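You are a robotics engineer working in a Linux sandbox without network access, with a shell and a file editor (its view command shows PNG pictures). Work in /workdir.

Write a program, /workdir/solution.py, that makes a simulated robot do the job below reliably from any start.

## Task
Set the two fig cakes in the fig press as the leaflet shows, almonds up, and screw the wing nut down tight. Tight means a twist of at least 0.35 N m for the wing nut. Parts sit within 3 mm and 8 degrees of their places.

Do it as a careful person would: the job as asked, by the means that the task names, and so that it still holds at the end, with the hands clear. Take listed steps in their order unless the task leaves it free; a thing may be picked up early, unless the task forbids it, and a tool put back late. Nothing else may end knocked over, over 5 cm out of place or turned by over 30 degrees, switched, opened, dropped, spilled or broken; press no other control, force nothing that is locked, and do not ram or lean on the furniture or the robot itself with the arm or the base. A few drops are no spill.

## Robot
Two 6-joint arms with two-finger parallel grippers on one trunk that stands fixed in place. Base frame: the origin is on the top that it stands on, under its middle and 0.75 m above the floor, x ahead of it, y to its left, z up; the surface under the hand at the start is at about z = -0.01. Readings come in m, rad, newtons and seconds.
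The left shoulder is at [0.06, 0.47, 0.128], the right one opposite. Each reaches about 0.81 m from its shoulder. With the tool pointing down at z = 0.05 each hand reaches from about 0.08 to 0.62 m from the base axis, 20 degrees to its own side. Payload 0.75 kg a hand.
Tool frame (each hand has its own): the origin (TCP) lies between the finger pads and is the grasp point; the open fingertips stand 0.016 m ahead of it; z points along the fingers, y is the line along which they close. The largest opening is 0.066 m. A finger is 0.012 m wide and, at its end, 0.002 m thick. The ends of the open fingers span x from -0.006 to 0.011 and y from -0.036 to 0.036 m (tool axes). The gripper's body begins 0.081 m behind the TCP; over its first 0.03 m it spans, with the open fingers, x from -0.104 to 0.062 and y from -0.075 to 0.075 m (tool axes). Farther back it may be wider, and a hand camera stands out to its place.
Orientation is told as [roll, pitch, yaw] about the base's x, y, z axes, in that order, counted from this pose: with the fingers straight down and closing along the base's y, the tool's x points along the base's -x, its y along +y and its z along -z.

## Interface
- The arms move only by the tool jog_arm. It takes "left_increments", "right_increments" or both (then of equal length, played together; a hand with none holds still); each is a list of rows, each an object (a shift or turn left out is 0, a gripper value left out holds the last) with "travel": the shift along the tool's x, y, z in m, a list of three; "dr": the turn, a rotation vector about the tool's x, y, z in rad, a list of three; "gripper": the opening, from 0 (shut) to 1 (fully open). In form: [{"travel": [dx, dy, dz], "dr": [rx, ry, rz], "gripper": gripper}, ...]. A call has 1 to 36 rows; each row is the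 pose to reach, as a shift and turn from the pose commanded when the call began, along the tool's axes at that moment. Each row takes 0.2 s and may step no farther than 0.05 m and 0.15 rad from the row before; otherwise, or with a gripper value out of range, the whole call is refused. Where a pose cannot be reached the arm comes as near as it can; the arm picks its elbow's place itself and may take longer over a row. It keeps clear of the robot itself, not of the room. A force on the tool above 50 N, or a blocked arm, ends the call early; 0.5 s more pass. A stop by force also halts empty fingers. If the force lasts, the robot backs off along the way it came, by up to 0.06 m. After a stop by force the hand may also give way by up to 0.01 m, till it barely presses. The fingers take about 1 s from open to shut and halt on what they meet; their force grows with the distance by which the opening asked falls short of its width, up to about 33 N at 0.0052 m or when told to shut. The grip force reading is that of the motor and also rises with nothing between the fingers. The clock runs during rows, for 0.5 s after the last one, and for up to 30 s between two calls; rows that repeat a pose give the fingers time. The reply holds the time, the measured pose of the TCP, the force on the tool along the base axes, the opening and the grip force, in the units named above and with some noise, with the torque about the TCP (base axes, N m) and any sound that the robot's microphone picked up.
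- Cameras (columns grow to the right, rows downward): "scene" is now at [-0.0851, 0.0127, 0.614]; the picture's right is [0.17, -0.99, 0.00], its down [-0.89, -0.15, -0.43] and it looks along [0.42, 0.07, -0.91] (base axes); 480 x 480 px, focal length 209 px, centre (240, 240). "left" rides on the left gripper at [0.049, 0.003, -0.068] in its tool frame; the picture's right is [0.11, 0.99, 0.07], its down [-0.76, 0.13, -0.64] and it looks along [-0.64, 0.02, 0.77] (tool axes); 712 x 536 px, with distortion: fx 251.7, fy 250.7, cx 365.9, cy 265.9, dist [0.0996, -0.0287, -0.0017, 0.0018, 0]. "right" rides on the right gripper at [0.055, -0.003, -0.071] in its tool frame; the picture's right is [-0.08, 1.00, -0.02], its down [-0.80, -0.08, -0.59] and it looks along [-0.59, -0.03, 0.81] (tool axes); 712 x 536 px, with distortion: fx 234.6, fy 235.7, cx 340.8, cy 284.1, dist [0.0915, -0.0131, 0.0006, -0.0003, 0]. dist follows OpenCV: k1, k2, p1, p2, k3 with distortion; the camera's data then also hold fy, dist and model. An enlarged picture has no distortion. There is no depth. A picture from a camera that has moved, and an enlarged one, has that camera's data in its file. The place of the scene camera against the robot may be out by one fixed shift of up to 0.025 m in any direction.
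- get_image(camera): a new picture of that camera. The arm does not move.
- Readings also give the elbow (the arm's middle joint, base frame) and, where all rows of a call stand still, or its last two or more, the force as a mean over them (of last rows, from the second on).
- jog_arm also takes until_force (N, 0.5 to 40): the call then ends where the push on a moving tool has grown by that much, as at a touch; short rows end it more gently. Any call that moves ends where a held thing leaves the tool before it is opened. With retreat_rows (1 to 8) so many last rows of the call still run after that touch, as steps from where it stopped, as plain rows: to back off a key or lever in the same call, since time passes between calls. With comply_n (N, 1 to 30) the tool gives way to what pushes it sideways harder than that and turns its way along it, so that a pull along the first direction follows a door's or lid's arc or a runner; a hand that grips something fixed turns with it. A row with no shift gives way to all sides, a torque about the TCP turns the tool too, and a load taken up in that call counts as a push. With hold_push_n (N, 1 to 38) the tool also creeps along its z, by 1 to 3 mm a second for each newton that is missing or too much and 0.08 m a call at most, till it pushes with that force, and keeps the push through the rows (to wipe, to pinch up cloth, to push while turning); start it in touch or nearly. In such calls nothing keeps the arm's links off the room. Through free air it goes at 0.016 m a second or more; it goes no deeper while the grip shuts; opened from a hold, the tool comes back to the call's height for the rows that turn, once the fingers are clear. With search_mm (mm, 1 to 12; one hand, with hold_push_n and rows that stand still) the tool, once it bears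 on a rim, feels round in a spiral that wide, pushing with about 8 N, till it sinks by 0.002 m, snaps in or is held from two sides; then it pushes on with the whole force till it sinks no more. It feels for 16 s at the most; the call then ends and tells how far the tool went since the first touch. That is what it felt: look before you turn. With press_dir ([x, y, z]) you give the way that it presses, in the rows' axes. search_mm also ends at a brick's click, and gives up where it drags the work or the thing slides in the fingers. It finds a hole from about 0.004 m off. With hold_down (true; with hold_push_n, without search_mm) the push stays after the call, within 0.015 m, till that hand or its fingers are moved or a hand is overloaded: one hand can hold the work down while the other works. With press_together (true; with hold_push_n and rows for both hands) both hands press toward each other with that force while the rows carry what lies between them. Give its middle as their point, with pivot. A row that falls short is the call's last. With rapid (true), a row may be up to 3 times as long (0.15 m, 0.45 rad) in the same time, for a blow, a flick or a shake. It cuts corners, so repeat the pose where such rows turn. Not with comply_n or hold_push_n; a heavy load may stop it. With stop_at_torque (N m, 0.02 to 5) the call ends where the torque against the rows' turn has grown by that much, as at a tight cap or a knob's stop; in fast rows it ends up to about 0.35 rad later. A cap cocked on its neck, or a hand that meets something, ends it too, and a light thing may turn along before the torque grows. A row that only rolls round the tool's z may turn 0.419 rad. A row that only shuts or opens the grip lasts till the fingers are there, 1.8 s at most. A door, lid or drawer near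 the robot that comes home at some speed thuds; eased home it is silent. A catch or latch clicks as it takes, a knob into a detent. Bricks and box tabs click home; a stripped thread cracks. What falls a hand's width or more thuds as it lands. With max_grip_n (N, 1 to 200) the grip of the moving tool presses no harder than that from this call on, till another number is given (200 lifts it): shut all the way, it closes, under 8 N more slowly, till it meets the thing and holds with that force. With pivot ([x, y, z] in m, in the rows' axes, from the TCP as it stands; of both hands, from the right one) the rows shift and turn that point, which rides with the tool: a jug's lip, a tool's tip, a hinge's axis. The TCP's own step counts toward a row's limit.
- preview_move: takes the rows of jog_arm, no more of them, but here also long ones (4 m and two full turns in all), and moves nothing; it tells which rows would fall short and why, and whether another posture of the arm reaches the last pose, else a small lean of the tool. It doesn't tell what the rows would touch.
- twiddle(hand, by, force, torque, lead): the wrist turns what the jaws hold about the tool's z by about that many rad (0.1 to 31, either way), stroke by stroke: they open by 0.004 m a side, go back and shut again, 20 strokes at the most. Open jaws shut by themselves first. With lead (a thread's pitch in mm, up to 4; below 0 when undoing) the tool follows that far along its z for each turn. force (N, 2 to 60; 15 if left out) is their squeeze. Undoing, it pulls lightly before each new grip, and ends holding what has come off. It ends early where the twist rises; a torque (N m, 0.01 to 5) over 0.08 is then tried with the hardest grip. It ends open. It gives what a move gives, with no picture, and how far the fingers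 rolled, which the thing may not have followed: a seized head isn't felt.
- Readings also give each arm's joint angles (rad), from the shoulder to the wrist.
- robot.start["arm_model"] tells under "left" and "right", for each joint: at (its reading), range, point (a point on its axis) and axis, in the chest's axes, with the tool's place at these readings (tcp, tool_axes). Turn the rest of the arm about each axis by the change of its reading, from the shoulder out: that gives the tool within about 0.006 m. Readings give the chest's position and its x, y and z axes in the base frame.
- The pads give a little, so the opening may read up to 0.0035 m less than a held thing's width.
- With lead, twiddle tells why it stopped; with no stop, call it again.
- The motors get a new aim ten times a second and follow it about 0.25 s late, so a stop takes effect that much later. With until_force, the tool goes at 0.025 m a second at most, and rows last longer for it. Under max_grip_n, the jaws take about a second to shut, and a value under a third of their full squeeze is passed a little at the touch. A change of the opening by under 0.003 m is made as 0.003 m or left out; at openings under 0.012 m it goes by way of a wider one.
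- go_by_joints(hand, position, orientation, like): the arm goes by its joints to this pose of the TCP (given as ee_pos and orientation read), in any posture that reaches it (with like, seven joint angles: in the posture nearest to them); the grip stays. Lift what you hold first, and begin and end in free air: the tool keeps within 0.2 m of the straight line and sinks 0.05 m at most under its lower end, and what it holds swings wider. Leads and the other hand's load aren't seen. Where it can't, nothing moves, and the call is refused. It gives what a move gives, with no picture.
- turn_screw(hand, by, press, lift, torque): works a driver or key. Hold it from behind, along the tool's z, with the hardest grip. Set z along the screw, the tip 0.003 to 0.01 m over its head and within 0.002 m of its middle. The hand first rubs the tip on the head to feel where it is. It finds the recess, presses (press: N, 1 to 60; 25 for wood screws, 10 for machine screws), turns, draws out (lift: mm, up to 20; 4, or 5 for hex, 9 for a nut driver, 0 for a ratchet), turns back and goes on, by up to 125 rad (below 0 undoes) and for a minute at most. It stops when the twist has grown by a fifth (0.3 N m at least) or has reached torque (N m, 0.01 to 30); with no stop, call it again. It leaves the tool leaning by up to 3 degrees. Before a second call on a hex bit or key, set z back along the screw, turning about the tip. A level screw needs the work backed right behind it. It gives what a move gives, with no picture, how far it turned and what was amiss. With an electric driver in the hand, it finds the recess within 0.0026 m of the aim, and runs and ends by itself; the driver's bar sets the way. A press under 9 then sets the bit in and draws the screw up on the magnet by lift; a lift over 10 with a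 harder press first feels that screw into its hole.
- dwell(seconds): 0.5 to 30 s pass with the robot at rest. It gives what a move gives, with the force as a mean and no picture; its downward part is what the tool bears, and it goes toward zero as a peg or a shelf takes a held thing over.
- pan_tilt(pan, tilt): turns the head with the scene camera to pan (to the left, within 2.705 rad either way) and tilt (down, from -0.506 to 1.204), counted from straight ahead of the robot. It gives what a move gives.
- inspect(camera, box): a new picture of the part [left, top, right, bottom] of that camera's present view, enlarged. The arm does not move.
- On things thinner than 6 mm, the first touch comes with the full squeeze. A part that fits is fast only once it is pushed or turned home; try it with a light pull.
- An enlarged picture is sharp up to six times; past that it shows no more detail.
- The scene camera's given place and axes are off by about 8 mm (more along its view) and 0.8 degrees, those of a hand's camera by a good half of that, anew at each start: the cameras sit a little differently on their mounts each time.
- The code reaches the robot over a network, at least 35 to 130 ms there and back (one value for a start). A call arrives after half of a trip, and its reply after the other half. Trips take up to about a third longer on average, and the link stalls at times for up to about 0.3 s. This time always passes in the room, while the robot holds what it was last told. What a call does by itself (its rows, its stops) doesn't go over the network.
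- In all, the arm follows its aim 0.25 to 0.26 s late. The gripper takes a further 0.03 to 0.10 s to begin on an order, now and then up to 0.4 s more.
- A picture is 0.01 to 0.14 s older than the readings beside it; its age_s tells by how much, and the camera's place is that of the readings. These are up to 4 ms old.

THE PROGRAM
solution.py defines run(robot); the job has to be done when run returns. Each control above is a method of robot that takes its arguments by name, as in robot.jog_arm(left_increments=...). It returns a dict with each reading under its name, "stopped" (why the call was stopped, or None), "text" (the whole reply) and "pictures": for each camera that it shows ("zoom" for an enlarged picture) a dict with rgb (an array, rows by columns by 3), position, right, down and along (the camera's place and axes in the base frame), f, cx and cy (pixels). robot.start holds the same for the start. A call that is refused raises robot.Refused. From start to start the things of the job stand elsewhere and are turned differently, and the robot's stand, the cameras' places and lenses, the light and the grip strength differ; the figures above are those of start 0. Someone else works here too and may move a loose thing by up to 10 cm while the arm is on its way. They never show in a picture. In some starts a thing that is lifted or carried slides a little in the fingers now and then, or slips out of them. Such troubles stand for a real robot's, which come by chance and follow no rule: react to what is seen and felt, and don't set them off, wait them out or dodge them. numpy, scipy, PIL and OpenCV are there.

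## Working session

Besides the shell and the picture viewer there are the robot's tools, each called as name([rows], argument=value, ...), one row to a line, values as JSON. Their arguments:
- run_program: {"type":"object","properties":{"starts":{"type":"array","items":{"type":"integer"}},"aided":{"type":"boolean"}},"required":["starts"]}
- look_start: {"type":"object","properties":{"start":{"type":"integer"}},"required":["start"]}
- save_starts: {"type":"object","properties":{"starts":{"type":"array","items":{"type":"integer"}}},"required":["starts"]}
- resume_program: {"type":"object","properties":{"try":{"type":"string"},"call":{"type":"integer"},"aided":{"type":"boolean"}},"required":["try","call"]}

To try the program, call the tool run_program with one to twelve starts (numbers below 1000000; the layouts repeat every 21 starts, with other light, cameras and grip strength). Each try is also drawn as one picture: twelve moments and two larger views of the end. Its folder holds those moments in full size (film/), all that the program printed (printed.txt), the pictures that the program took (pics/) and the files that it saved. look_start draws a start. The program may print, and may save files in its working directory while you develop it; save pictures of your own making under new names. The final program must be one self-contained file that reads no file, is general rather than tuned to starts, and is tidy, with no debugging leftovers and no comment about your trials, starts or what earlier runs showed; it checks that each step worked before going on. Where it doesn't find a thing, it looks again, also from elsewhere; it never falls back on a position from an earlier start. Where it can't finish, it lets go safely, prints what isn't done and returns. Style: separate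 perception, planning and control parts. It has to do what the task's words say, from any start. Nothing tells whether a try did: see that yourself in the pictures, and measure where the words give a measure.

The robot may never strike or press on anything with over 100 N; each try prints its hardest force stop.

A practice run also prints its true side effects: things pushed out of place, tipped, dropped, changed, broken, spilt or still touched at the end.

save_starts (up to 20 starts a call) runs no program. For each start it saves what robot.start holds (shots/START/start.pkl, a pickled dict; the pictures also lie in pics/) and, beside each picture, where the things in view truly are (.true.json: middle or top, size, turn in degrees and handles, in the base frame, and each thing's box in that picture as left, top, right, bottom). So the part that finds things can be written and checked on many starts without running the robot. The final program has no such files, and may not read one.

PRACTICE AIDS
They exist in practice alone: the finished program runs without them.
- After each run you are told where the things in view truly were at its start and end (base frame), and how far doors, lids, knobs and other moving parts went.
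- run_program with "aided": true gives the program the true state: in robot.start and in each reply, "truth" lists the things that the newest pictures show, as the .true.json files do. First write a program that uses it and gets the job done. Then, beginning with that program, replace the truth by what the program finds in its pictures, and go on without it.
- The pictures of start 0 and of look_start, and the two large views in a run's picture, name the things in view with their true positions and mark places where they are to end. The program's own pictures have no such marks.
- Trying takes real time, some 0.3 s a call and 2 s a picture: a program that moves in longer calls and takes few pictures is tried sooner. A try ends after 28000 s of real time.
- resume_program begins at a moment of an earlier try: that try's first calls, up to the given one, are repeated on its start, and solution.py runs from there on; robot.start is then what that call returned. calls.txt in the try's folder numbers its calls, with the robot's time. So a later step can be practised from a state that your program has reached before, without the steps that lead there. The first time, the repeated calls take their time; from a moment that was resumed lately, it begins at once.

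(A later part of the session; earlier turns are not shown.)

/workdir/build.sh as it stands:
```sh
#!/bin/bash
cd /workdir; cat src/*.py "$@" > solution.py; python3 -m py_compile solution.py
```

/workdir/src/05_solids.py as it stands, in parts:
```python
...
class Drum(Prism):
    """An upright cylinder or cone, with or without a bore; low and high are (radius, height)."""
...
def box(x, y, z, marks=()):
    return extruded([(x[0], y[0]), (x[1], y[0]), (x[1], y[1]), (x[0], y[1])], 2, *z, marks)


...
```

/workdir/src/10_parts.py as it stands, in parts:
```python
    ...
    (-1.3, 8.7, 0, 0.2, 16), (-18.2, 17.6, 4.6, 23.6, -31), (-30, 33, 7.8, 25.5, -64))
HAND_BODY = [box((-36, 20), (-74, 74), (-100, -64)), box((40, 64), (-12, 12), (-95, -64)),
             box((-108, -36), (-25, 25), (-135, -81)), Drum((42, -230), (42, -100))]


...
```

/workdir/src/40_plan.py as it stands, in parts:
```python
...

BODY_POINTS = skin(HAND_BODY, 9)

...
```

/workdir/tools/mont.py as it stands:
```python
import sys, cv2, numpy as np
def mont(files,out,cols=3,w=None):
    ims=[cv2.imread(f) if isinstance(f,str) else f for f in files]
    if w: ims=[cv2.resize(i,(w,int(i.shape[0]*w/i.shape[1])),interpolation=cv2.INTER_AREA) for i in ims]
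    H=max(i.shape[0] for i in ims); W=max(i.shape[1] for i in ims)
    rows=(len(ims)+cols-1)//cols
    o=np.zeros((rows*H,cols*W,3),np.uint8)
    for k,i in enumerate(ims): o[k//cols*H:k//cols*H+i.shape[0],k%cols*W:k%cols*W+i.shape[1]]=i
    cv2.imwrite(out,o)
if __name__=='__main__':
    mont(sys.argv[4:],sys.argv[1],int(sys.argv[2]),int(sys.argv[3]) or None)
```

run_program(starts=[5,8], aided=true)

```text
start 5: the program ran to its end; ended at 158 s after 87 calls; force stops 0; side effects: none; picture: runs/011_start5/film.png
truly, at the start (base frame, m): press base middle [0.142, 0.02, 0.076], turned -95.0 degrees; steel mould middle [0.117, 0.328, 0.016], turned -62.0 degrees; fig cake middle [0.307, 0.242, 0.017], turned -8.0 degrees; wooden follower middle [0.277, -0.097, 0.015], turned -109.0 degrees; steel mould middle [0.09, 0.23, 0.016], turned -134.0 degrees; fig cake middle [0.298, 0.149, 0.017], turned 9.0 degrees; wooden follower middle [0.235, -0.263, 0.015], turned -39.0 degrees; press bar middle [0.327, -0.174, 0.001], turned -99.0 degrees; press spring middle [0.134, -0.173, 0.015], turned -115.0 degrees; brass washer middle [0.133, -0.237, 0.015], turned -106.0 degrees; wing nut middle [0.126, -0.302, 0.013], turned -37.0 degrees; stoneware crock middle [0.415, -0.457, 0.06], turned -145.0 degrees; fig board middle [0.301, 0.194, -0.002], turned -80.0 degrees; leaflet middle [0.498, 0.332, 0.121], turned -92.0 degrees; peg board middle [0.133, -0.237, 0.004], turned -91.0 degrees
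truly, at the end (base frame, m): press base middle [0.142, 0.02, 0.076], turned -95.0 degrees; steel mould middle [0.117, 0.328, 0.016], turned -62.0 degrees; fig cake middle [0.307, 0.242, 0.017], turned -8.0 degrees; wooden follower middle [0.277, -0.097, 0.015], turned -109.0 degrees; steel mould middle [0.09, 0.23, 0.016], turned -134.0 degrees; fig cake middle [0.298, 0.149, 0.017], turned 9.0 degrees; wooden follower middle [0.235, -0.263, 0.015], turned -39.0 degrees; press bar middle [0.327, -0.174, 0.001], turned -99.0 degrees; press spring middle [0.134, -0.173, 0.015], turned -115.0 degrees; brass washer middle [0.133, -0.237, 0.015], turned -106.0 degrees; wing nut middle [0.126, -0.302, 0.013], turned -37.0 degrees; fig board middle [0.301, 0.194, -0.002], turned -80.0 degrees; stoneware crock middle [0.415, -0.457, 0.06], turned -145.0 degrees; peg board middle [0.133, -0.237, 0.004], turned -91.0 degrees
    raise Trouble(f"the {thing.kind} is not where it was expected")
<run_path>.Trouble: the mould is not where it was expected
  87  end t=163 cpu=46

start 8: the program ran to its end; ended at 157 s after 92 calls; force stops 0; side effects: none; picture: runs/011_start8/film.png
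truly, at the start (base frame, m): press base middle [0.217, 0.069, 0.072], turned -95.0 degrees; steel mould middle [0.101, 0.306, 0.016], turned -55.0 degrees; fig cake middle [0.164, -0.14, 0.016], turned 153.0 degrees; wooden follower middle [0.173, 0.332, 0.015], turned -91.0 degrees; steel mould middle [0.313, -0.149, 0.016], turned -77.0 degrees; fig cake middle [0.164, -0.231, 0.016], turned 48.0 degrees; wooden follower middle [0.3, -0.24, 0.015], turned -49.0 degrees; press bar middle [0.391, -0.117, 0.002], turned -102.0 degrees; press spring middle [0.319, 0.421, 0.015], turned 88.0 degrees; brass washer middle [0.325, 0.346, 0.014], turned 85.0 degrees; wing nut middle [0.355, 0.281, 0.013], turned 94.0 degrees; leaflet middle [0.517, 0.387, 0.129], turned -100.0 degrees; peg board middle [0.325, 0.346, 0.005], turned -81.0 degrees; fig board middle [0.153, -0.185, -0.002], turned -87.0 degrees
truly, at the end (base frame, m): press base middle [0.217, 0.069, 0.072], turned -95.0 degrees; steel mould middle [0.101, 0.306, 0.016], turned -55.0 degrees; fig cake middle [0.164, -0.14, 0.016], turned 153.0 degrees; wooden follower middle [0.173, 0.332, 0.015], turned -91.0 degrees; steel mould middle [0.313, -0.149, 0.016], turned -77.0 degrees; fig cake middle [0.164, -0.231, 0.016], turned 48.0 degrees; wooden follower middle [0.3, -0.24, 0.015], turned -49.0 degrees; press bar middle [0.391, -0.117, 0.002], turned -102.0 degrees; press spring middle [0.319, 0.421, 0.015], turned 88.0 degrees; brass washer middle [0.325, 0.346, 0.014], turned 85.0 degrees; wing nut middle [0.355, 0.281, 0.013], turned 94.0 degrees; peg board middle [0.325, 0.346, 0.005], turned -81.0 degrees; fig board middle [0.153, -0.185, -0.002], turned -87.0 degrees
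    raise Trouble(f"the {thing.kind} is not where it was expected")
<run_path>.Trouble: the mould is not where it was expected
  92  end t=166 cpu=48
```

```bash
cd /workdir && cat runs/011_start{5,8}/out.txt; python3 tools/mont.py pics/a.png 1 1000 runs/011_start{5,8}/f001.jpg
```

```text
  80  prepare -> scale 0.996 table -7.1 leaflet [505 333 123] t0 q0.53, fig board [304 196  -2] t0 q0.54, peg board [ 132 -236   -3] t0 q0.56, bar [ 329 -174   -1] t0 q0.89, mould [122 332  14] t0 q0.56, mould [ 94 234  15] t0 q0.48, cake [299 150  19] t0 q0.70, cake [311 244  17] t0 q0.70, follower [278 -96  16] t0 q0.54, follower [ 235 -262   15] t0 q0.52, nut [ 126 -300   12] t0 q0.63, washer [ 134 -236   13] t0 q0.75, spring [ 135 -170   16] t0 q0.68, base [145  22  75] t0 q0.63
  80  fill ======== mould 70  t=142 cpu=46
  80   next_move -> left cost 0.2 lean 10 w 58.6 to [151.5  91.7  15.5]
  87   fit#1 mould q=0.00 d=[0. 0. 0.] r=[0. 0. 0.]
  87   fit#2 mould q=0.00 d=[0. 0. 0.] r=[0. 0. 0.]
Traceback (most recent call last):
  File "solution.py", line 1841, in run
    try: main(spy)
         ~~~~^^^^^
  File "solution.py", line 1837, in main
    def main(robot): run_plain(robot)
                     ~~~~~~~~~^^^^^^^
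  File "solution.py", line 1747, in run
    Job(robot).work()
    ~~~~~~~~~~~~~~~^^
  File "solution.py", line 1743, in work
    self.fill(step, x)
    ~~~~~~~~~^^^^^^^^^
  File "solution.py", line 1782, in g
    try: r = f(self, *a, **k)
             ~^^^^^^^^^^^^^^^
  File "solution.py", line 1729, in fill
    self.locate(arm, thing, thing.frame @ move.grasp.frame)
    ~~~~~~~~~~~^^^^^^^^^^^^^^^^^^^^^^^^^^^^^^^^^^^^^^^^^^^^
  File "solution.py", line 1669, in locate
    thing.frame = self.refit(thing, self.look(arm, thing, raised(tool, 45 * MM), 20 * MM), doubt).frame
                  ~~~~~~~~~~^^^^^^^^^^^^^^^^^^^^^^^^^^^^^^^^^^^^^^^^^^^^^^^^^^^^^^^^^^^^^^^^^^^^^
  File "solution.py", line 1571, in refit
    raise Trouble(f"the {thing.kind} is not where it was expected")
<run_path>.Trouble: the mould is not where it was expected
  87  end t=163 cpu=46
  85  prepare -> scale 0.947 table -7.5 leaflet [520 388 130] t0 q0.46, fig board [ 153 -185   -3] t0 q0.53, peg board [323 348  -4] t0 q0.57, bar [ 393 -117   -2] t0 q0.86, mould [100 306  16] t0 q0.58, mould [ 314 -149   15] t0 q0.55, cake [ 164 -140   16] t0 q0.72, cake [ 164 -231   16] t0 q0.71, follower [ 301 -240   14] t0 q0.54, follower [172 332  14] t0 q0.49, nut [356 283  10] t0 q0.54, washer [325 348  12] t0 q0.70, spring [317 422  14] t0 q0.44, base [218  70  70] t0 q0.64
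  85  fill ======== mould 70  t=145 cpu=47
  85   next_move -> left cost 0.2 lean 10 w 55.7 to [223.4 135.8  13.8]
  92   fit#1 mould q=0.00 d=[0. 0. 0.] r=[0. 0. 0.]
  92   fit#2 mould q=0.00 d=[0. 0. 0.] r=[0. 0. 0.]
Traceback (most recent call last):
  File "solution.py", line 1841, in run
    try: main(spy)
         ~~~~^^^^^
  File "solution.py", line 1837, in main
    def main(robot): run_plain(robot)
                     ~~~~~~~~~^^^^^^^
  File "solution.py", line 1747, in run
    Job(robot).work()
    ~~~~~~~~~~~~~~~^^
  File "solution.py", line 1743, in work
    self.fill(step, x)
    ~~~~~~~~~^^^^^^^^^
  File "solution.py", line 1782, in g
    try: r = f(self, *a, **k)
             ~^^^^^^^^^^^^^^^
  File "solution.py", line 1729, in fill
    self.locate(arm, thing, thing.frame @ move.grasp.frame)
    ~~~~~~~~~~~^^^^^^^^^^^^^^^^^^^^^^^^^^^^^^^^^^^^^^^^^^^^
  File "solution.py", line 1669, in locate
    thing.frame = self.refit(thing, self.look(arm, thing, raised(tool, 45 * MM), 20 * MM), doubt).frame
                  ~~~~~~~~~~^^^^^^^^^^^^^^^^^^^^^^^^^^^^^^^^^^^^^^^^^^^^^^^^^^^^^^^^^^^^^^^^^^^^^
  File "solution.py", line 1571, in refit
    raise Trouble(f"the {thing.kind} is not where it was expected")
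<run_path>.Trouble: the mould is not where it was expected
  92  end t=166 cpu=48
```

View /workdir/pics/a.png

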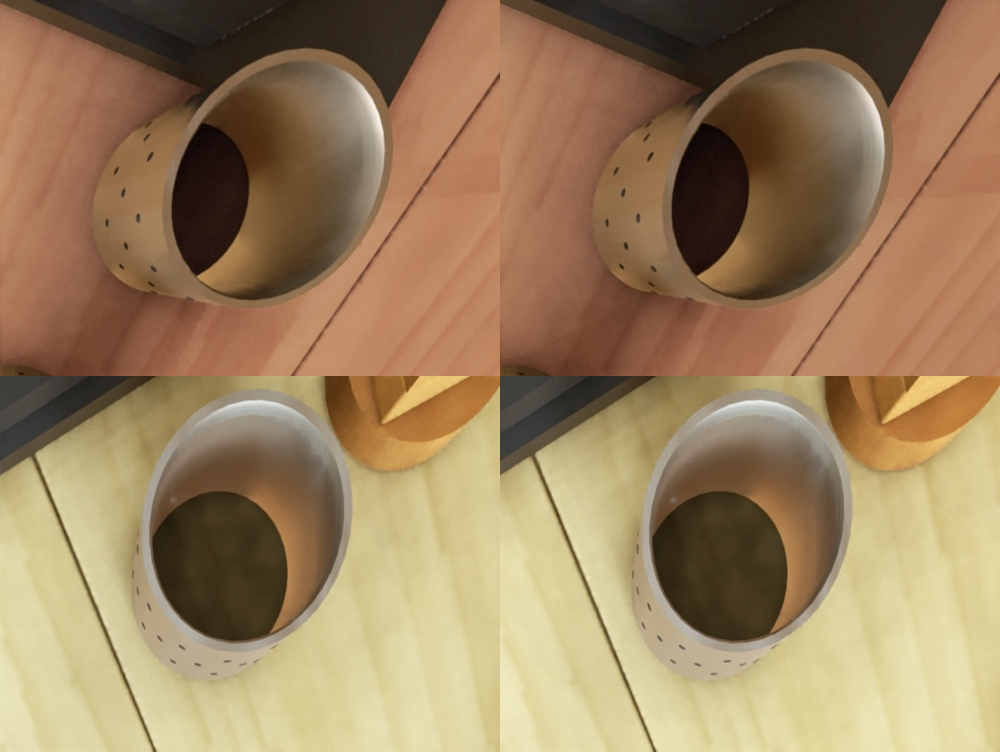

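```bash
cd /workdir && python3 - <<'E'
p='src/10_parts.py'; s=open(p).read()
s=s.replace('''HAND_BODY = [box((-36, 20), (-74, 74), (-100, -64)), box((40, 64), (-12, 12), (-95, -64)),
             box((-108, -36), (-25, 25), (-135, -81)), Drum((42, -230), (42, -100))]
''','''HAND_BODY = [box((-36, 20), (-74, 74), (-100, -64)), box((-108, -36), (-25, 25), (-135, -81)),
             Drum((42, -230), (42, -100))]
HAND_CAMERA = box((40, 64), (-12, 12), (-95, -64))
''')
open(p,'w').write(s)
E
sed -i 's/skin(HAND_BODY, 9)/skin(HAND_BODY + [HAND_CAMERA], 9)/' src/40_plan.py; ./build.sh exp/debug.py; wc -l src/*
```

```text
  157 src/00_geometry.py
  144 src/05_solids.py
   75 src/10_parts.py
  262 src/20_views.py
  114 src/25_fit.py
   73 src/27_search.py
   86 src/30_world.py
  305 src/40_plan.py
   18 src/45_leaflet.py
  190 src/50_control.py
   58 src/55_cameras.py
  151 src/60_skills.py
  115 src/80_job.py
 1748 total
```

run_program(starts=[5,8], aided=true)

```text
start 5: the program ran to its end; ended at 190 s after 127 calls; force stops 0; side effects: fig mould0 is still touched; picture: runs/012_start5/film.png
truly, at the start (base frame, m): press base middle [0.142, 0.02, 0.076], turned -95.0 degrees; steel mould middle [0.117, 0.328, 0.016], turned -62.0 degrees; fig cake middle [0.307, 0.242, 0.017], turned -8.0 degrees; wooden follower middle [0.277, -0.097, 0.015], turned -109.0 degrees; steel mould middle [0.09, 0.23, 0.016], turned -134.0 degrees; fig cake middle [0.298, 0.149, 0.017], turned 9.0 degrees; wooden follower middle [0.235, -0.263, 0.015], turned -39.0 degrees; press bar middle [0.327, -0.174, 0.001], turned -99.0 degrees; press spring middle [0.134, -0.173, 0.015], turned -115.0 degrees; brass washer middle [0.133, -0.237, 0.015], turned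 -106.0 degrees; wing nut middle [0.126, -0.302, 0.013], turned -37.0 degrees; stoneware crock middle [0.415, -0.457, 0.06], turned -145.0 degrees; fig board middle [0.301, 0.194, -0.002], turned -80.0 degrees; leaflet middle [0.498, 0.332, 0.121], turned -92.0 degrees; peg board middle [0.133, -0.237, 0.004], turned -91.0 degrees
truly, at the end (base frame, m): press base middle [0.142, 0.02, 0.076], turned -95.0 degrees; steel mould middle [0.148, 0.089, 0.044], turned 52.0 degrees; fig cake middle [0.307, 0.242, 0.017], turned -8.0 degrees; wooden follower middle [0.277, -0.097, 0.015], turned -109.0 degrees; steel mould middle [0.09, 0.23, 0.016], turned -134.0 degrees; fig cake middle [0.298, 0.149, 0.017], turned 9.0 degrees; wooden follower middle [0.235, -0.263, 0.015], turned -39.0 degrees; press bar middle [0.327, -0.174, 0.001], turned -99.0 degrees; press spring middle [0.134, -0.173, 0.015], turned -115.0 degrees; brass washer middle [0.133, -0.237, 0.015], turned -106.0 degrees; wing nut middle [0.126, -0.302, 0.013], turned -37.0 degrees; fig board middle [0.301, 0.194, -0.002], turned -80.0 degrees; stoneware crock middle [0.415, -0.457, 0.06], turned -145.0 degrees; peg board middle [0.133, -0.237, 0.004], turned -91.0 degrees; leaflet middle [0.498, 0.332, 0.121], turned -92.0 degrees
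    raise Trouble(f"the {step[0]} did not go in")
<run_path>.Trouble: the mould did not go in
 127  end t=182 cpu=41

start 8: the program ran to its end; ended at 165 s after 106 calls; force stops 0; side effects: none; picture: runs/012_start8/film.png
truly, at the start (base frame, m): press base middle [0.217, 0.069, 0.072], turned -95.0 degrees; steel mould middle [0.101, 0.306, 0.016], turned -55.0 degrees; fig cake middle [0.164, -0.14, 0.016], turned 153.0 degrees; wooden follower middle [0.173, 0.332, 0.015], turned -91.0 degrees; steel mould middle [0.313, -0.149, 0.016], turned -77.0 degrees; fig cake middle [0.164, -0.231, 0.016], turned 48.0 degrees; wooden follower middle [0.3, -0.24, 0.015], turned -49.0 degrees; press bar middle [0.391, -0.117, 0.002], turned -102.0 degrees; press spring middle [0.319, 0.421, 0.015], turned 88.0 degrees; brass washer middle [0.325, 0.346, 0.014], turned 85.0 degrees; wing nut middle [0.355, 0.281, 0.013], turned 94.0 degrees; leaflet middle [0.517, 0.387, 0.129], turned -100.0 degrees; peg board middle [0.325, 0.346, 0.005], turned -81.0 degrees; fig board middle [0.153, -0.185, -0.002], turned -87.0 degrees
truly, at the end (base frame, m): press base middle [0.217, 0.069, 0.072], turned -95.0 degrees; steel mould middle [0.062, 0.215, 0.016], turned -56.0 degrees; fig cake middle [0.164, -0.14, 0.016], turned 153.0 degrees; wooden follower middle [0.173, 0.332, 0.015], turned -91.0 degrees; steel mould middle [0.313, -0.149, 0.016], turned -77.0 degrees; fig cake middle [0.164, -0.231, 0.016], turned 48.0 degrees; wooden follower middle [0.3, -0.24, 0.015], turned -49.0 degrees; press bar middle [0.391, -0.117, 0.002], turned -102.0 degrees; press spring middle [0.319, 0.421, 0.015], turned 88.0 degrees; brass washer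 middle [0.325, 0.346, 0.014], turned 85.0 degrees; wing nut middle [0.355, 0.281, 0.013], turned 94.0 degrees; peg board middle [0.325, 0.346, 0.005], turned -81.0 degrees; leaflet middle [0.517, 0.387, 0.129], turned -100.0 degrees; fig board middle [0.153, -0.185, -0.002], turned -87.0 degrees
    raise Trouble(f"the fingers did not close on the {thing.kind}")
<run_path>.Trouble: the fingers did not close on the mould
 106  end t=168 cpu=41
```

```bash
cd /workdir && ls && wc -l src/*.py exp/debug.py && cat runs/012_start5/out.txt | tail -80
```

```text
__pycache__
build.sh
exp
pics
runs
shots
solution.py
src
start0
tools
  157 src/00_geometry.py
  144 src/05_solids.py
   75 src/10_parts.py
  262 src/20_views.py
  114 src/25_fit.py
   73 src/27_search.py
   86 src/30_world.py
  305 src/40_plan.py
   18 src/45_leaflet.py
  190 src/50_control.py
   58 src/55_cameras.py
  151 src/60_skills.py
  115 src/80_job.py
   98 exp/debug.py
 1846 total
  80  prepare -> scale 0.997 table -7.3 leaflet [506 333 123] t0 q0.53, fig board [304 197  -3] t0 q0.54, peg board [ 132 -236   -3] t0 q0.56, bar [ 329 -174   -2] t0 q0.89, mould [122 332  14] t0 q0.56, mould [ 94 234  14] t0 q0.48, cake [311 244  16] t0 q0.70, cake [300 150  19] t0 q0.70, follower [278 -96  15] t0 q0.54, follower [ 236 -262   15] t0 q0.53, nut [ 126 -300   12] t0 q0.63, washer [ 134 -236   13] t0 q0.75, spring [ 135 -171   15] t0 q0.68, base [145  22  75] t0 q0.63
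  80  fill ======== mould 70  t=131 cpu=39
  80   next_move -> left cost 0.2 lean 10 w 58.6 to [151.6  91.8  15.2]
  87   fit#1 mould q=0.54 d=[-1.3 -1.4  2.6] r=[0. 0. 0.]
  87   next_move -> left cost 0.2 lean 10 w 58.6 to [151.6  91.8  15.2]
  99   approach ->  | 330:3.6/7.0 330:1.4/4.7 330:1.4/1.9 330:2.4/2.5 74:2.8/1.8 67:2.2/3.3 63:1.6/0.6 59:0.6/0.3 55:1.0/0.4 51:0.9/-0.3 47:0.3/-0.2 43:0.6/-0.1 39:0.4/-0.4 36:0.6/-0.1 F=[-0.7 -0.7  4. ]
 100   grip -> w=56.7 f=21.8
 104   rise ->  | 39:1.8/-2.6 43:1.0/-0.9 49:1.0/-1.4 56:0.3/-0.9 F=[-0.8 -0.9 -6. ]
 106    fit#2 mould q=0.66 d=[-0.3  0.4  0.2] r=[-0.2 -0.  -0.1]
 106    fit#3 mould q=0.66 d=[-0.3  0.3  0.2] r=[-0.2 -0.  -0.1]
 106   see_load -> [(array([ 0.4,  0.4, 18.9]), array([ 10.1,  -0.2, -56.4]), 'w', 56.699999999999996)]
 112    fit#4 base q=0.51 d=[-1.3 -0.7  0.4] r=[0.  0.  0.2]
 112   aim_at_seat -> [150.1  91.   15.6]
 115    fit#5 mould q=0.71 d=[-0. -0. -0.] r=[0.1 0.  0. ]
 115    fit#6 mould q=0.71 d=[-0. -0. -0.] r=[0.1 0.  0. ]
 115   see_load -> [(array([ 0.4,  0.3, 18.9]), array([ 10.1,  -0.1, -56.4]), 'w', 56.699999999999996)]
 122   approach ->  | 88:0.4/0.1 82:0.8/2.4 78:0.1/0.6 77:0.1/-0.8 73:0.2/0.2 70:0.5/0.1 F=[ 0.1 -0.6  2.5]
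 127   press_down -> 6.1 | 68:0.4/-0.3 66:0.1/-0.8 64:0.2/-0.9 62:0.0/1.1 58:0.1/5.1 F=[ 1.5  2.4 17.2]
Traceback (most recent call last):
  File "solution.py", line 1842, in run
    try: main(spy)
         ~~~~^^^^^
  File "solution.py", line 1838, in main
    def main(robot): run_plain(robot)
                     ~~~~~~~~~^^^^^^^
  File "solution.py", line 1748, in run
    Job(robot).work()
    ~~~~~~~~~~~~~~~^^
  File "solution.py", line 1744, in work
    self.fill(step, x)
    ~~~~~~~~~^^^^^^^^^
  File "solution.py", line 1783, in g
    try: r = f(self, *a, **k)
             ~^^^^^^^^^^^^^^^
  File "solution.py", line 1734, in fill
    return self.insert(arm, step, x)
           ~~~~~~~~~~~^^^^^^^^^^^^^^
  File "solution.py", line 1706, in insert
    raise Trouble(f"the {step[0]} did not go in")
<run_path>.Trouble: the mould did not go in
 127  end t=182 cpu=41
```

```bash
cd /workdir && cat src/00_geometry.py src/05_solids.py src/10_parts.py
```

```text
"""Assembles the fig press: moulds, cakes, followers, bar, spring, washer and wing nut.

The file has five parts: geometry, perception, planning, control and the job itself.
Lengths are in m, angles in rad; a pose is a 4 x 4 matrix in the base frame.
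"""
import copy
import itertools
from dataclasses import dataclass, field, replace
from functools import cached_property

import cv2
import numpy as np
from scipy.optimize import least_squares
from scipy.spatial.transform import Rotation

MM = 0.001
DEG = np.pi / 180
HANDS = ("left", "right")
SIDES = np.array([1, -1])
UP = np.array([0.0, 0.0, 1.0])
TOOL_DOWN = np.diag([-1.0, 1.0, -1.0])


class Trouble(Exception):
    """A step did not work out; it may be tried again after a new look."""


# ======================================================================================
# Geometry
# ======================================================================================

def unit(v):
    return v / (np.linalg.norm(v, axis=-1, keepdims=True) + 1e-12)


def wrap(angle, period=2 * np.pi):
    return (angle + period / 2) % period - period / 2


def about(axis, angle):
    """Rotation matrices about coordinate axis 0, 1 or 2."""
    angle = np.asarray(angle, float)
    i, j = (axis + 1) % 3, (axis + 2) % 3
    out = np.zeros(angle.shape + (3, 3))
    out[..., axis, axis] = 1
    out[..., i, i] = out[..., j, j] = np.cos(angle)
    out[..., j, i] = np.sin(angle)
    out[..., i, j] = -np.sin(angle)
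    return out


def turn(vector):
    return cv2.Rodrigues(np.asarray(vector, float))[0]


def turn_vector(matrix):
    return Rotation.from_matrix(matrix).as_rotvec()


def turn_onto(a, b):
    """The least rotation that takes direction a to direction b."""
    axis = np.cross(a, b)
    return turn(unit(axis) * np.arctan2(np.linalg.norm(axis), np.dot(a, b)))


def pose(position=(0, 0, 0), rotation=np.eye(3)):
    position, rotation = np.asarray(position, float), np.asarray(rotation, float)
    out = np.zeros(np.broadcast_shapes(position.shape[:-1], rotation.shape[:-2]) + (4, 4))
    out[..., :3, :3], out[..., :3, 3], out[..., 3, 3] = rotation, position, 1
    return out


def inverse(frame):
    back = np.swapaxes(frame[..., :3, :3], -1, -2)
    return pose(-(back @ frame[..., :3, 3:])[..., 0], back)


def carry(frame, points):
    """Points given in a frame (or in each of several), told in that frame's parent."""
    return points @ np.swapaxes(frame[..., :3, :3], -1, -2) + (
        frame[:3, 3] if frame.ndim == 2 else frame[..., None, :3, 3])


def shifted(frame, vector):
    return pose(vector) @ frame


def raised(frame, height):
    return shifted(frame, np.multiply.outer(height, UP))


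def yaw_of(frame):
    return np.arctan2(frame[1, 0], frame[0, 0])


def tilt_of(frame):
    return np.arccos(np.clip(frame[2, 2], -1, 1))


class Kinematics:
    """One arm. Its angles: waist, shoulder, elbow, forearm roll, wrist pitch, wrist roll."""

    FLANGE = np.array([[0.0, 0, 1], [0, 1, 0], [-1, 0, 0]])

    def __init__(self, model, chest):
        self.offsets, self.foot = np.zeros(6), np.eye(4)
        real = [i for i, axis in enumerate(model["axis"]) if np.any(axis)]
        points = np.array(model["point"])[real] + chest
        tool = pose(np.add(model["tcp"], chest), np.transpose(model["tool_axes"]))
        self.shoulder = points[1]
        self.upper = np.linalg.norm(points[2] - points[1])
        self.fore = np.linalg.norm(points[4] - points[2])
        self.hand = np.linalg.norm(tool[:3, 3] - points[4])
        angles = self.solve(tool)
        nudged = self.tool(angles + 0.1 * np.eye(6))[:, :3, :3]
        axes = turn_vector(nudged @ tool[:3, :3].T)
        sign = np.sign(np.sum(axes * np.array(model["axis"])[real], axis=1))
        spans = np.array(model["range"])[real] - np.array(model["at"])[real, None]
        self.limits = np.sort(angles[:, None] + sign[:, None] * spans, axis=1)

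    def with_errors(self, offsets, shift, tilt):
        """The same arm with its joints' zeros off, and its foot shifted and tilted."""
        arm = copy.copy(self)
        arm.offsets = offsets
        arm.foot = pose(self.shoulder + shift, turn([*tilt, 0])) @ pose(-self.shoulder)
        return arm

    def tool(self, q):
        q = q + self.offsets
        upper_arm = about(2, q[..., 0]) @ about(1, q[..., 1])
        forearm = upper_arm @ about(1, q[..., 2] - np.pi / 2)
        hand = forearm @ about(0, q[..., 3]) @ about(1, q[..., 4]) @ about(0, q[..., 5])
        position = self.upper * upper_arm[..., 2] + self.fore * forearm[..., 0] + self.hand * hand[..., 0]
        return self.foot @ pose(self.shoulder + position, hand @ self.FLANGE)

    def solve(self, tool):
        """Angles for tool poses, with the elbow up; NaN where a pose is too far."""
        tool = inverse(self.foot) @ tool
        wrist = tool[..., :3, 3] - self.hand * tool[..., :3, 2] - self.shoulder
        waist = np.arctan2(wrist[..., 1], wrist[..., 0])
        out, high = np.hypot(wrist[..., 0], wrist[..., 1]), wrist[..., 2]
        cos = (out ** 2 + high ** 2 - self.upper ** 2 - self.fore ** 2) / (2 * self.upper * self.fore)
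        elbow = np.arccos(np.where(np.abs(cos) < 1, cos, np.nan))
        shoulder = np.arctan2(out, high) - np.arctan2(
            self.fore * np.sin(elbow), self.upper + self.fore * cos)
        forearm = about(2, waist) @ about(1, shoulder + elbow - np.pi / 2)
        m = np.swapaxes(forearm, -1, -2) @ tool[..., :3, :3] @ self.FLANGE.T
        return np.stack([waist, shoulder, elbow, np.arctan2(m[..., 1, 0], -m[..., 2, 0]),
                         np.arctan2(np.hypot(m[..., 1, 0], m[..., 2, 0]), m[..., 0, 0]),
                         np.arctan2(m[..., 0, 1], m[..., 0, 2])], axis=-1) - self.offsets

    def spare(self, q):
        """How far the angles are from their nearest limit; below 0 where out of reach."""
        room = np.minimum(q - self.limits[:, 0], self.limits[:, 1] - q).min(axis=-1)
        return np.nan_to_num(room, nan=-1.0)


class Prism:
    """A convex solid between two polygons with matching corners; marks are lines drawn on it."""

    bore = None

    def __init__(self, first, second, marks=()):
        first, second = np.asarray(first, float), np.asarray(second, float)
        self.marks = list(marks)
        self.corners = np.vstack([first, second])
        self.middle = self.corners.mean(axis=0)
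        ahead = np.roll(np.arange(len(first)), -1)
        caps = [np.cross(cap, cap[ahead]).sum(axis=0) for cap in (first, second)]
        normals = unit(np.vstack([np.cross(first[ahead] - first, second - first)] + caps))
        anchors = np.vstack([first, first[0], second[0]])
        normals *= np.sign(np.sum(normals * (anchors - self.middle), axis=1, keepdims=True))
        self.planes = normals, np.sum(normals * anchors, axis=1)
        self.lines = [*zip(first, first[ahead]), *zip(second, second[ahead]), *zip(first, second)]

    def edges(self, eye, spacing):
        """Points along the solid's edges, hidden ones too, and the edges' directions there."""
        return dotted(self.lines + self.marks, spacing)

    def distance(self, points):
        """About how far points are outside; below 0 inside."""
        outside = (points @ self.planes[0].T - self.planes[1]).max(axis=-1)
        return outside if self.bore is None else np.maximum(outside, -self.bore.distance(points))

    def span(self, points, eye, swell):
        """The shares of the way from each point to the eye where it enters and leaves the solid."""
        gap = self.planes[1] + swell - points @ self.planes[0].T
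        rate = (eye - points) @ self.planes[0].T + 1e-12
        share = gap / rate
        return np.where(rate < 0, share, 0).max(axis=1), np.where(rate > 0, share, 1).min(axis=1)

    def hides(self, points, eye, swell):
        """Whether the solid, swollen a little, stands between each point and the eye."""
        enter, leave = self.span(points, eye, swell)
        inside = leave - enter
        if self.bore is not None:
            first, last = self.bore.span(points, eye, -swell)
            inside -= np.maximum(np.minimum(leave, last) - np.maximum(enter, first), 0)
        return inside > 1e-5


class Drum(Prism):
    """An upright cylinder or cone, with or without a bore; low and high are (radius, height)."""

    def __init__(self, low, high, bore=0.0, x=0.0, foot_shows=True, marks=()):
        self.low, self.high, self.x = low, high, x
        super().__init__(self._ring(*low, 24)[0], self._ring(*high, 24)[0], marks)
        self.rings = [high] + [low] * foot_shows
        if bore:
            self.bore = Drum((1.01 * bore, -999), (1.01 * bore, 999), x=x)
            self.rings += [(bore, height) for _, height in self.rings]

    def _ring(self, radius, height, count):
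        axes = about(2, np.arange(count) * 2 * np.pi / count)
        return radius * axes[..., 0] + (self.x, 0, height), axes[..., 1]

    def edges(self, eye, spacing):
        parts = [self._ring(r, z, max(int(2 * np.pi * r / spacing), 8)) for r, z in self.rings]
        (r0, z0), (r1, z1) = self.low, self.high
        ratio = (r0 + (r1 - r0) * (eye[2] - z0) / (z1 - z0)) / np.hypot(eye[0] - self.x, eye[1])
        sides = about(2, np.arctan2(eye[1], eye[0] - self.x) + np.arccos(np.clip(ratio, -1, 1)) * SIDES)
        flanks = [(r0 * side + (self.x, 0, z0), r1 * side + (self.x, 0, z1)) for side in sides[..., 0]]
        return joined(parts + [dotted(flanks * int(abs(ratio) < 1) + self.marks, spacing)])


def joined(parts):
    return tuple(np.concatenate(column) for column in zip(*parts))


def dotted(lines, spacing):
    """Evenly spaced points along a list of lines, and the lines' directions there."""
    starts, ends = np.reshape(lines, (-1, 2, 3)).swapaxes(0, 1)
    reached = np.cumsum(np.linalg.norm(ends - starts, axis=1))
    marks = np.arange(spacing / 2, reached.max(initial=0), spacing)
    line = np.searchsorted(reached, marks)
    directions = unit(ends - starts)[line]
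    return ends[line] - directions * (reached[line] - marks)[:, None], directions


def loop(points):
    return list(zip(points, np.roll(points, -1, axis=0)))


def extruded(outline, axis, low, high, marks=()):
    """A polygon drawn out along a coordinate axis."""
    return Prism(*[np.insert(np.asarray(outline, float), axis, at, axis=1) for at in (low, high)], marks)


def box(x, y, z, marks=()):
    return extruded([(x[0], y[0]), (x[1], y[0]), (x[1], y[1]), (x[0], y[1])], 2, *z, marks)


@dataclass(eq=False)
class Thing:
    """A shape, which is a list of solids drawn in mm, at a pose and a scale."""

    kind: str
    solids: list
    frame: np.ndarray
    scale: float = 1.0
    quality: float = 0.0

    @property
    def position(self):
        return self.frame[:3, 3]

    def at(self, frame):
        return replace(self, frame=frame)

    def outward(self, points):
        return carry(self.frame, np.asarray(points, float) * (self.scale * MM))

    def inward(self, points):
        return carry(inverse(self.frame), points) / (self.scale * MM)

    def corners(self):
        return self.outward(np.vstack([solid.corners for solid in self.solids]))

    def middle(self):
        corners = np.vstack([solid.corners for solid in self.solids])
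        return self.outward((corners.min(axis=0) + corners.max(axis=0)) / 2)

    def radius(self):
        return np.linalg.norm(self.corners() - self.middle(), axis=1).max()

    def distance(self, points):
        local = self.inward(points)
        return np.min([solid.distance(local) for solid in self.solids], axis=0) * self.scale * MM

    def hides(self, points, eye, swell=-0.15):
        points, eye = self.inward(points), self.inward(eye)
        return np.any([solid.hides(points, eye, swell) for solid in self.solids], axis=0)

    def outline(self, eye, spacing):
        """The points of its edges that an eye sees, spacing mm apart, and their directions."""
        points, tangents = joined([solid.edges(self.inward(eye), spacing) for solid in self.solids])
        points = self.outward(points)
        seen = ~self.hides(points, eye)
        return points[seen], tangents[seen] @ self.frame[:3, :3].T


# ======================================================================================
# The things of the job, drawn in mm at their nominal size, each with its foot at z = 0
# ======================================================================================

def mirrored(outline):
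    return [np.array(outline) * (side, 1) for side in SIDES]


def oval(x, z, long, short):
    angles = np.arange(16) * np.pi / 8
    return np.column_stack([x + long * np.cos(angles), short * np.sin(angles), np.full(16, z)])


def leaflet_frame(left, right, low, high):
    slope = np.array([0, np.sin(28 * DEG), np.cos(28 * DEG)])
    return loop([(x, -0.2, 0) + up * slope
                 for x, up in ((left, low), (right, low), (right, high), (left, high))])


PLATE_TOP, BOSS_TOP, BOSS_X, STUD_TOP = 24, 34, 70, 167.5
STUD_TIP = [Drum((4, 148), (4, STUD_TOP - 3), foot_shows=False),
            Drum((4, STUD_TOP - 3), (2.7, STUD_TOP), foot_shows=False)]
ALMONDS = [line for axes in about(2, np.arange(5) * 72 * DEG)
           for line in loop(oval(13.5, 26.8, 5.8, 3.4) @ axes.T)]

SHAPES = {
    "base": [box((-125, 125), (-54.5, 54.5), (0, PLATE_TOP)),
             *[Drum((26.5, PLATE_TOP), (25.3, BOSS_TOP), x=x, foot_shows=False) for x in BOSS_X * SIDES],
             Drum((11.3, PLATE_TOP), (11.3, 30), foot_shows=False),
             Drum((3.8, 30), (3.9, 148), foot_shows=False), *STUD_TIP],
    "mould": [Drum((29.4, 0), (29.4, 48), bore=27)],
    "cake": [Drum((25, 0), (25, 24)), Drum((25, 24), (23, 26.2), foot_shows=False, marks=ALMONDS)],
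    "follower": [Drum((25.5, 0), (25.5, 17)), box((-15, 15), (-10.5, 10.5), (17, 32)),
                 *[extruded(cheek, 0, -15, 15) for cheek in mirrored(
                     [(10.4, 17), (19.9, 17), (19.9, 44.5), (18.4, 46), (11.9, 46), (10.4, 44.5)])]],
    "bar": [box((-100, 100), (-10, 10), (0, 18), loop(oval(0, 18, 4.7, 4.7)) + loop(oval(0, 0, 4.7, 4.7)))],
    "spring": [Drum((8.7, 0), (8.7, 30), bore=4.7)],
    "washer": [Drum((13, 0), (13, 5), bore=4.5)],
    "nut": [Drum((10.3, 0), (9, 14.7), bore=4.3),
            *[extruded(wing, 1, -1.65, 1.65) for wing in mirrored(
                [(8, 3.2), (19.2, 5.5), (27, 16.7), (24.5, 26), (15.8, 26), (8, 11.3)])]],
    "peg board": [box((-100, 100), (-40, 40), (0, 8))],
    "fig board": [box((-85, 85), (-44.5, 44.5), (0, 10))],
    "leaflet": [extruded([(0, 0), (192, 0), (141.4, 266)], 0, -210, 210,
                         leaflet_frame(-203, 0, 8, 94) + leaflet_frame(23.5, 179, 12.7, 78)
                         + leaflet_frame(-102, 102, 94, 182))],
}

# The turn about its own z after which a thing looks the same again; 0 for round things.
PERIODS = {"base": np.pi, "mould": 0, "cake": 72 * DEG, "follower": np.pi, "bar": np.pi, "spring": 0,
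           "washer": 0, "nut": np.pi, "peg board": np.pi, "fig board": np.pi, "leaflet": 2 * np.pi}


def finger_pieces(width, first, second):
    """Both fingers between two cuts, each given as x from, x to, inner y, outer y and z."""
    def cut(side, x0, x1, inner, outer, z):
        return [(x, side * (width / MM / 2 + y), z)
                for x, y in ((x0, inner), (x1, inner), (x1, outer), (x0, outer))]

    return [Prism(cut(side, *first), cut(side, *second)) for side in SIDES]


OPENING = 66 * MM
FINGER_TIP, FINGER_KNUCKLE, FINGER_ROOT = (
    (-1.3, 8.7, 0, 0.2, 16), (-18.2, 17.6, 4.6, 23.6, -31), (-30, 33, 7.8, 25.5, -64))
HAND_BODY = [box((-36, 20), (-74, 74), (-100, -64)), box((-108, -36), (-25, 25), (-135, -81)),
             Drum((42, -230), (42, -100))]
HAND_CAMERA = box((40, 64), (-12, 12), (-95, -64))


def hand_shape(width):
    return (finger_pieces(width, FINGER_TIP, FINGER_KNUCKLE)
            + finger_pieces(width, FINGER_KNUCKLE, FINGER_ROOT) + HAND_BODY)
```

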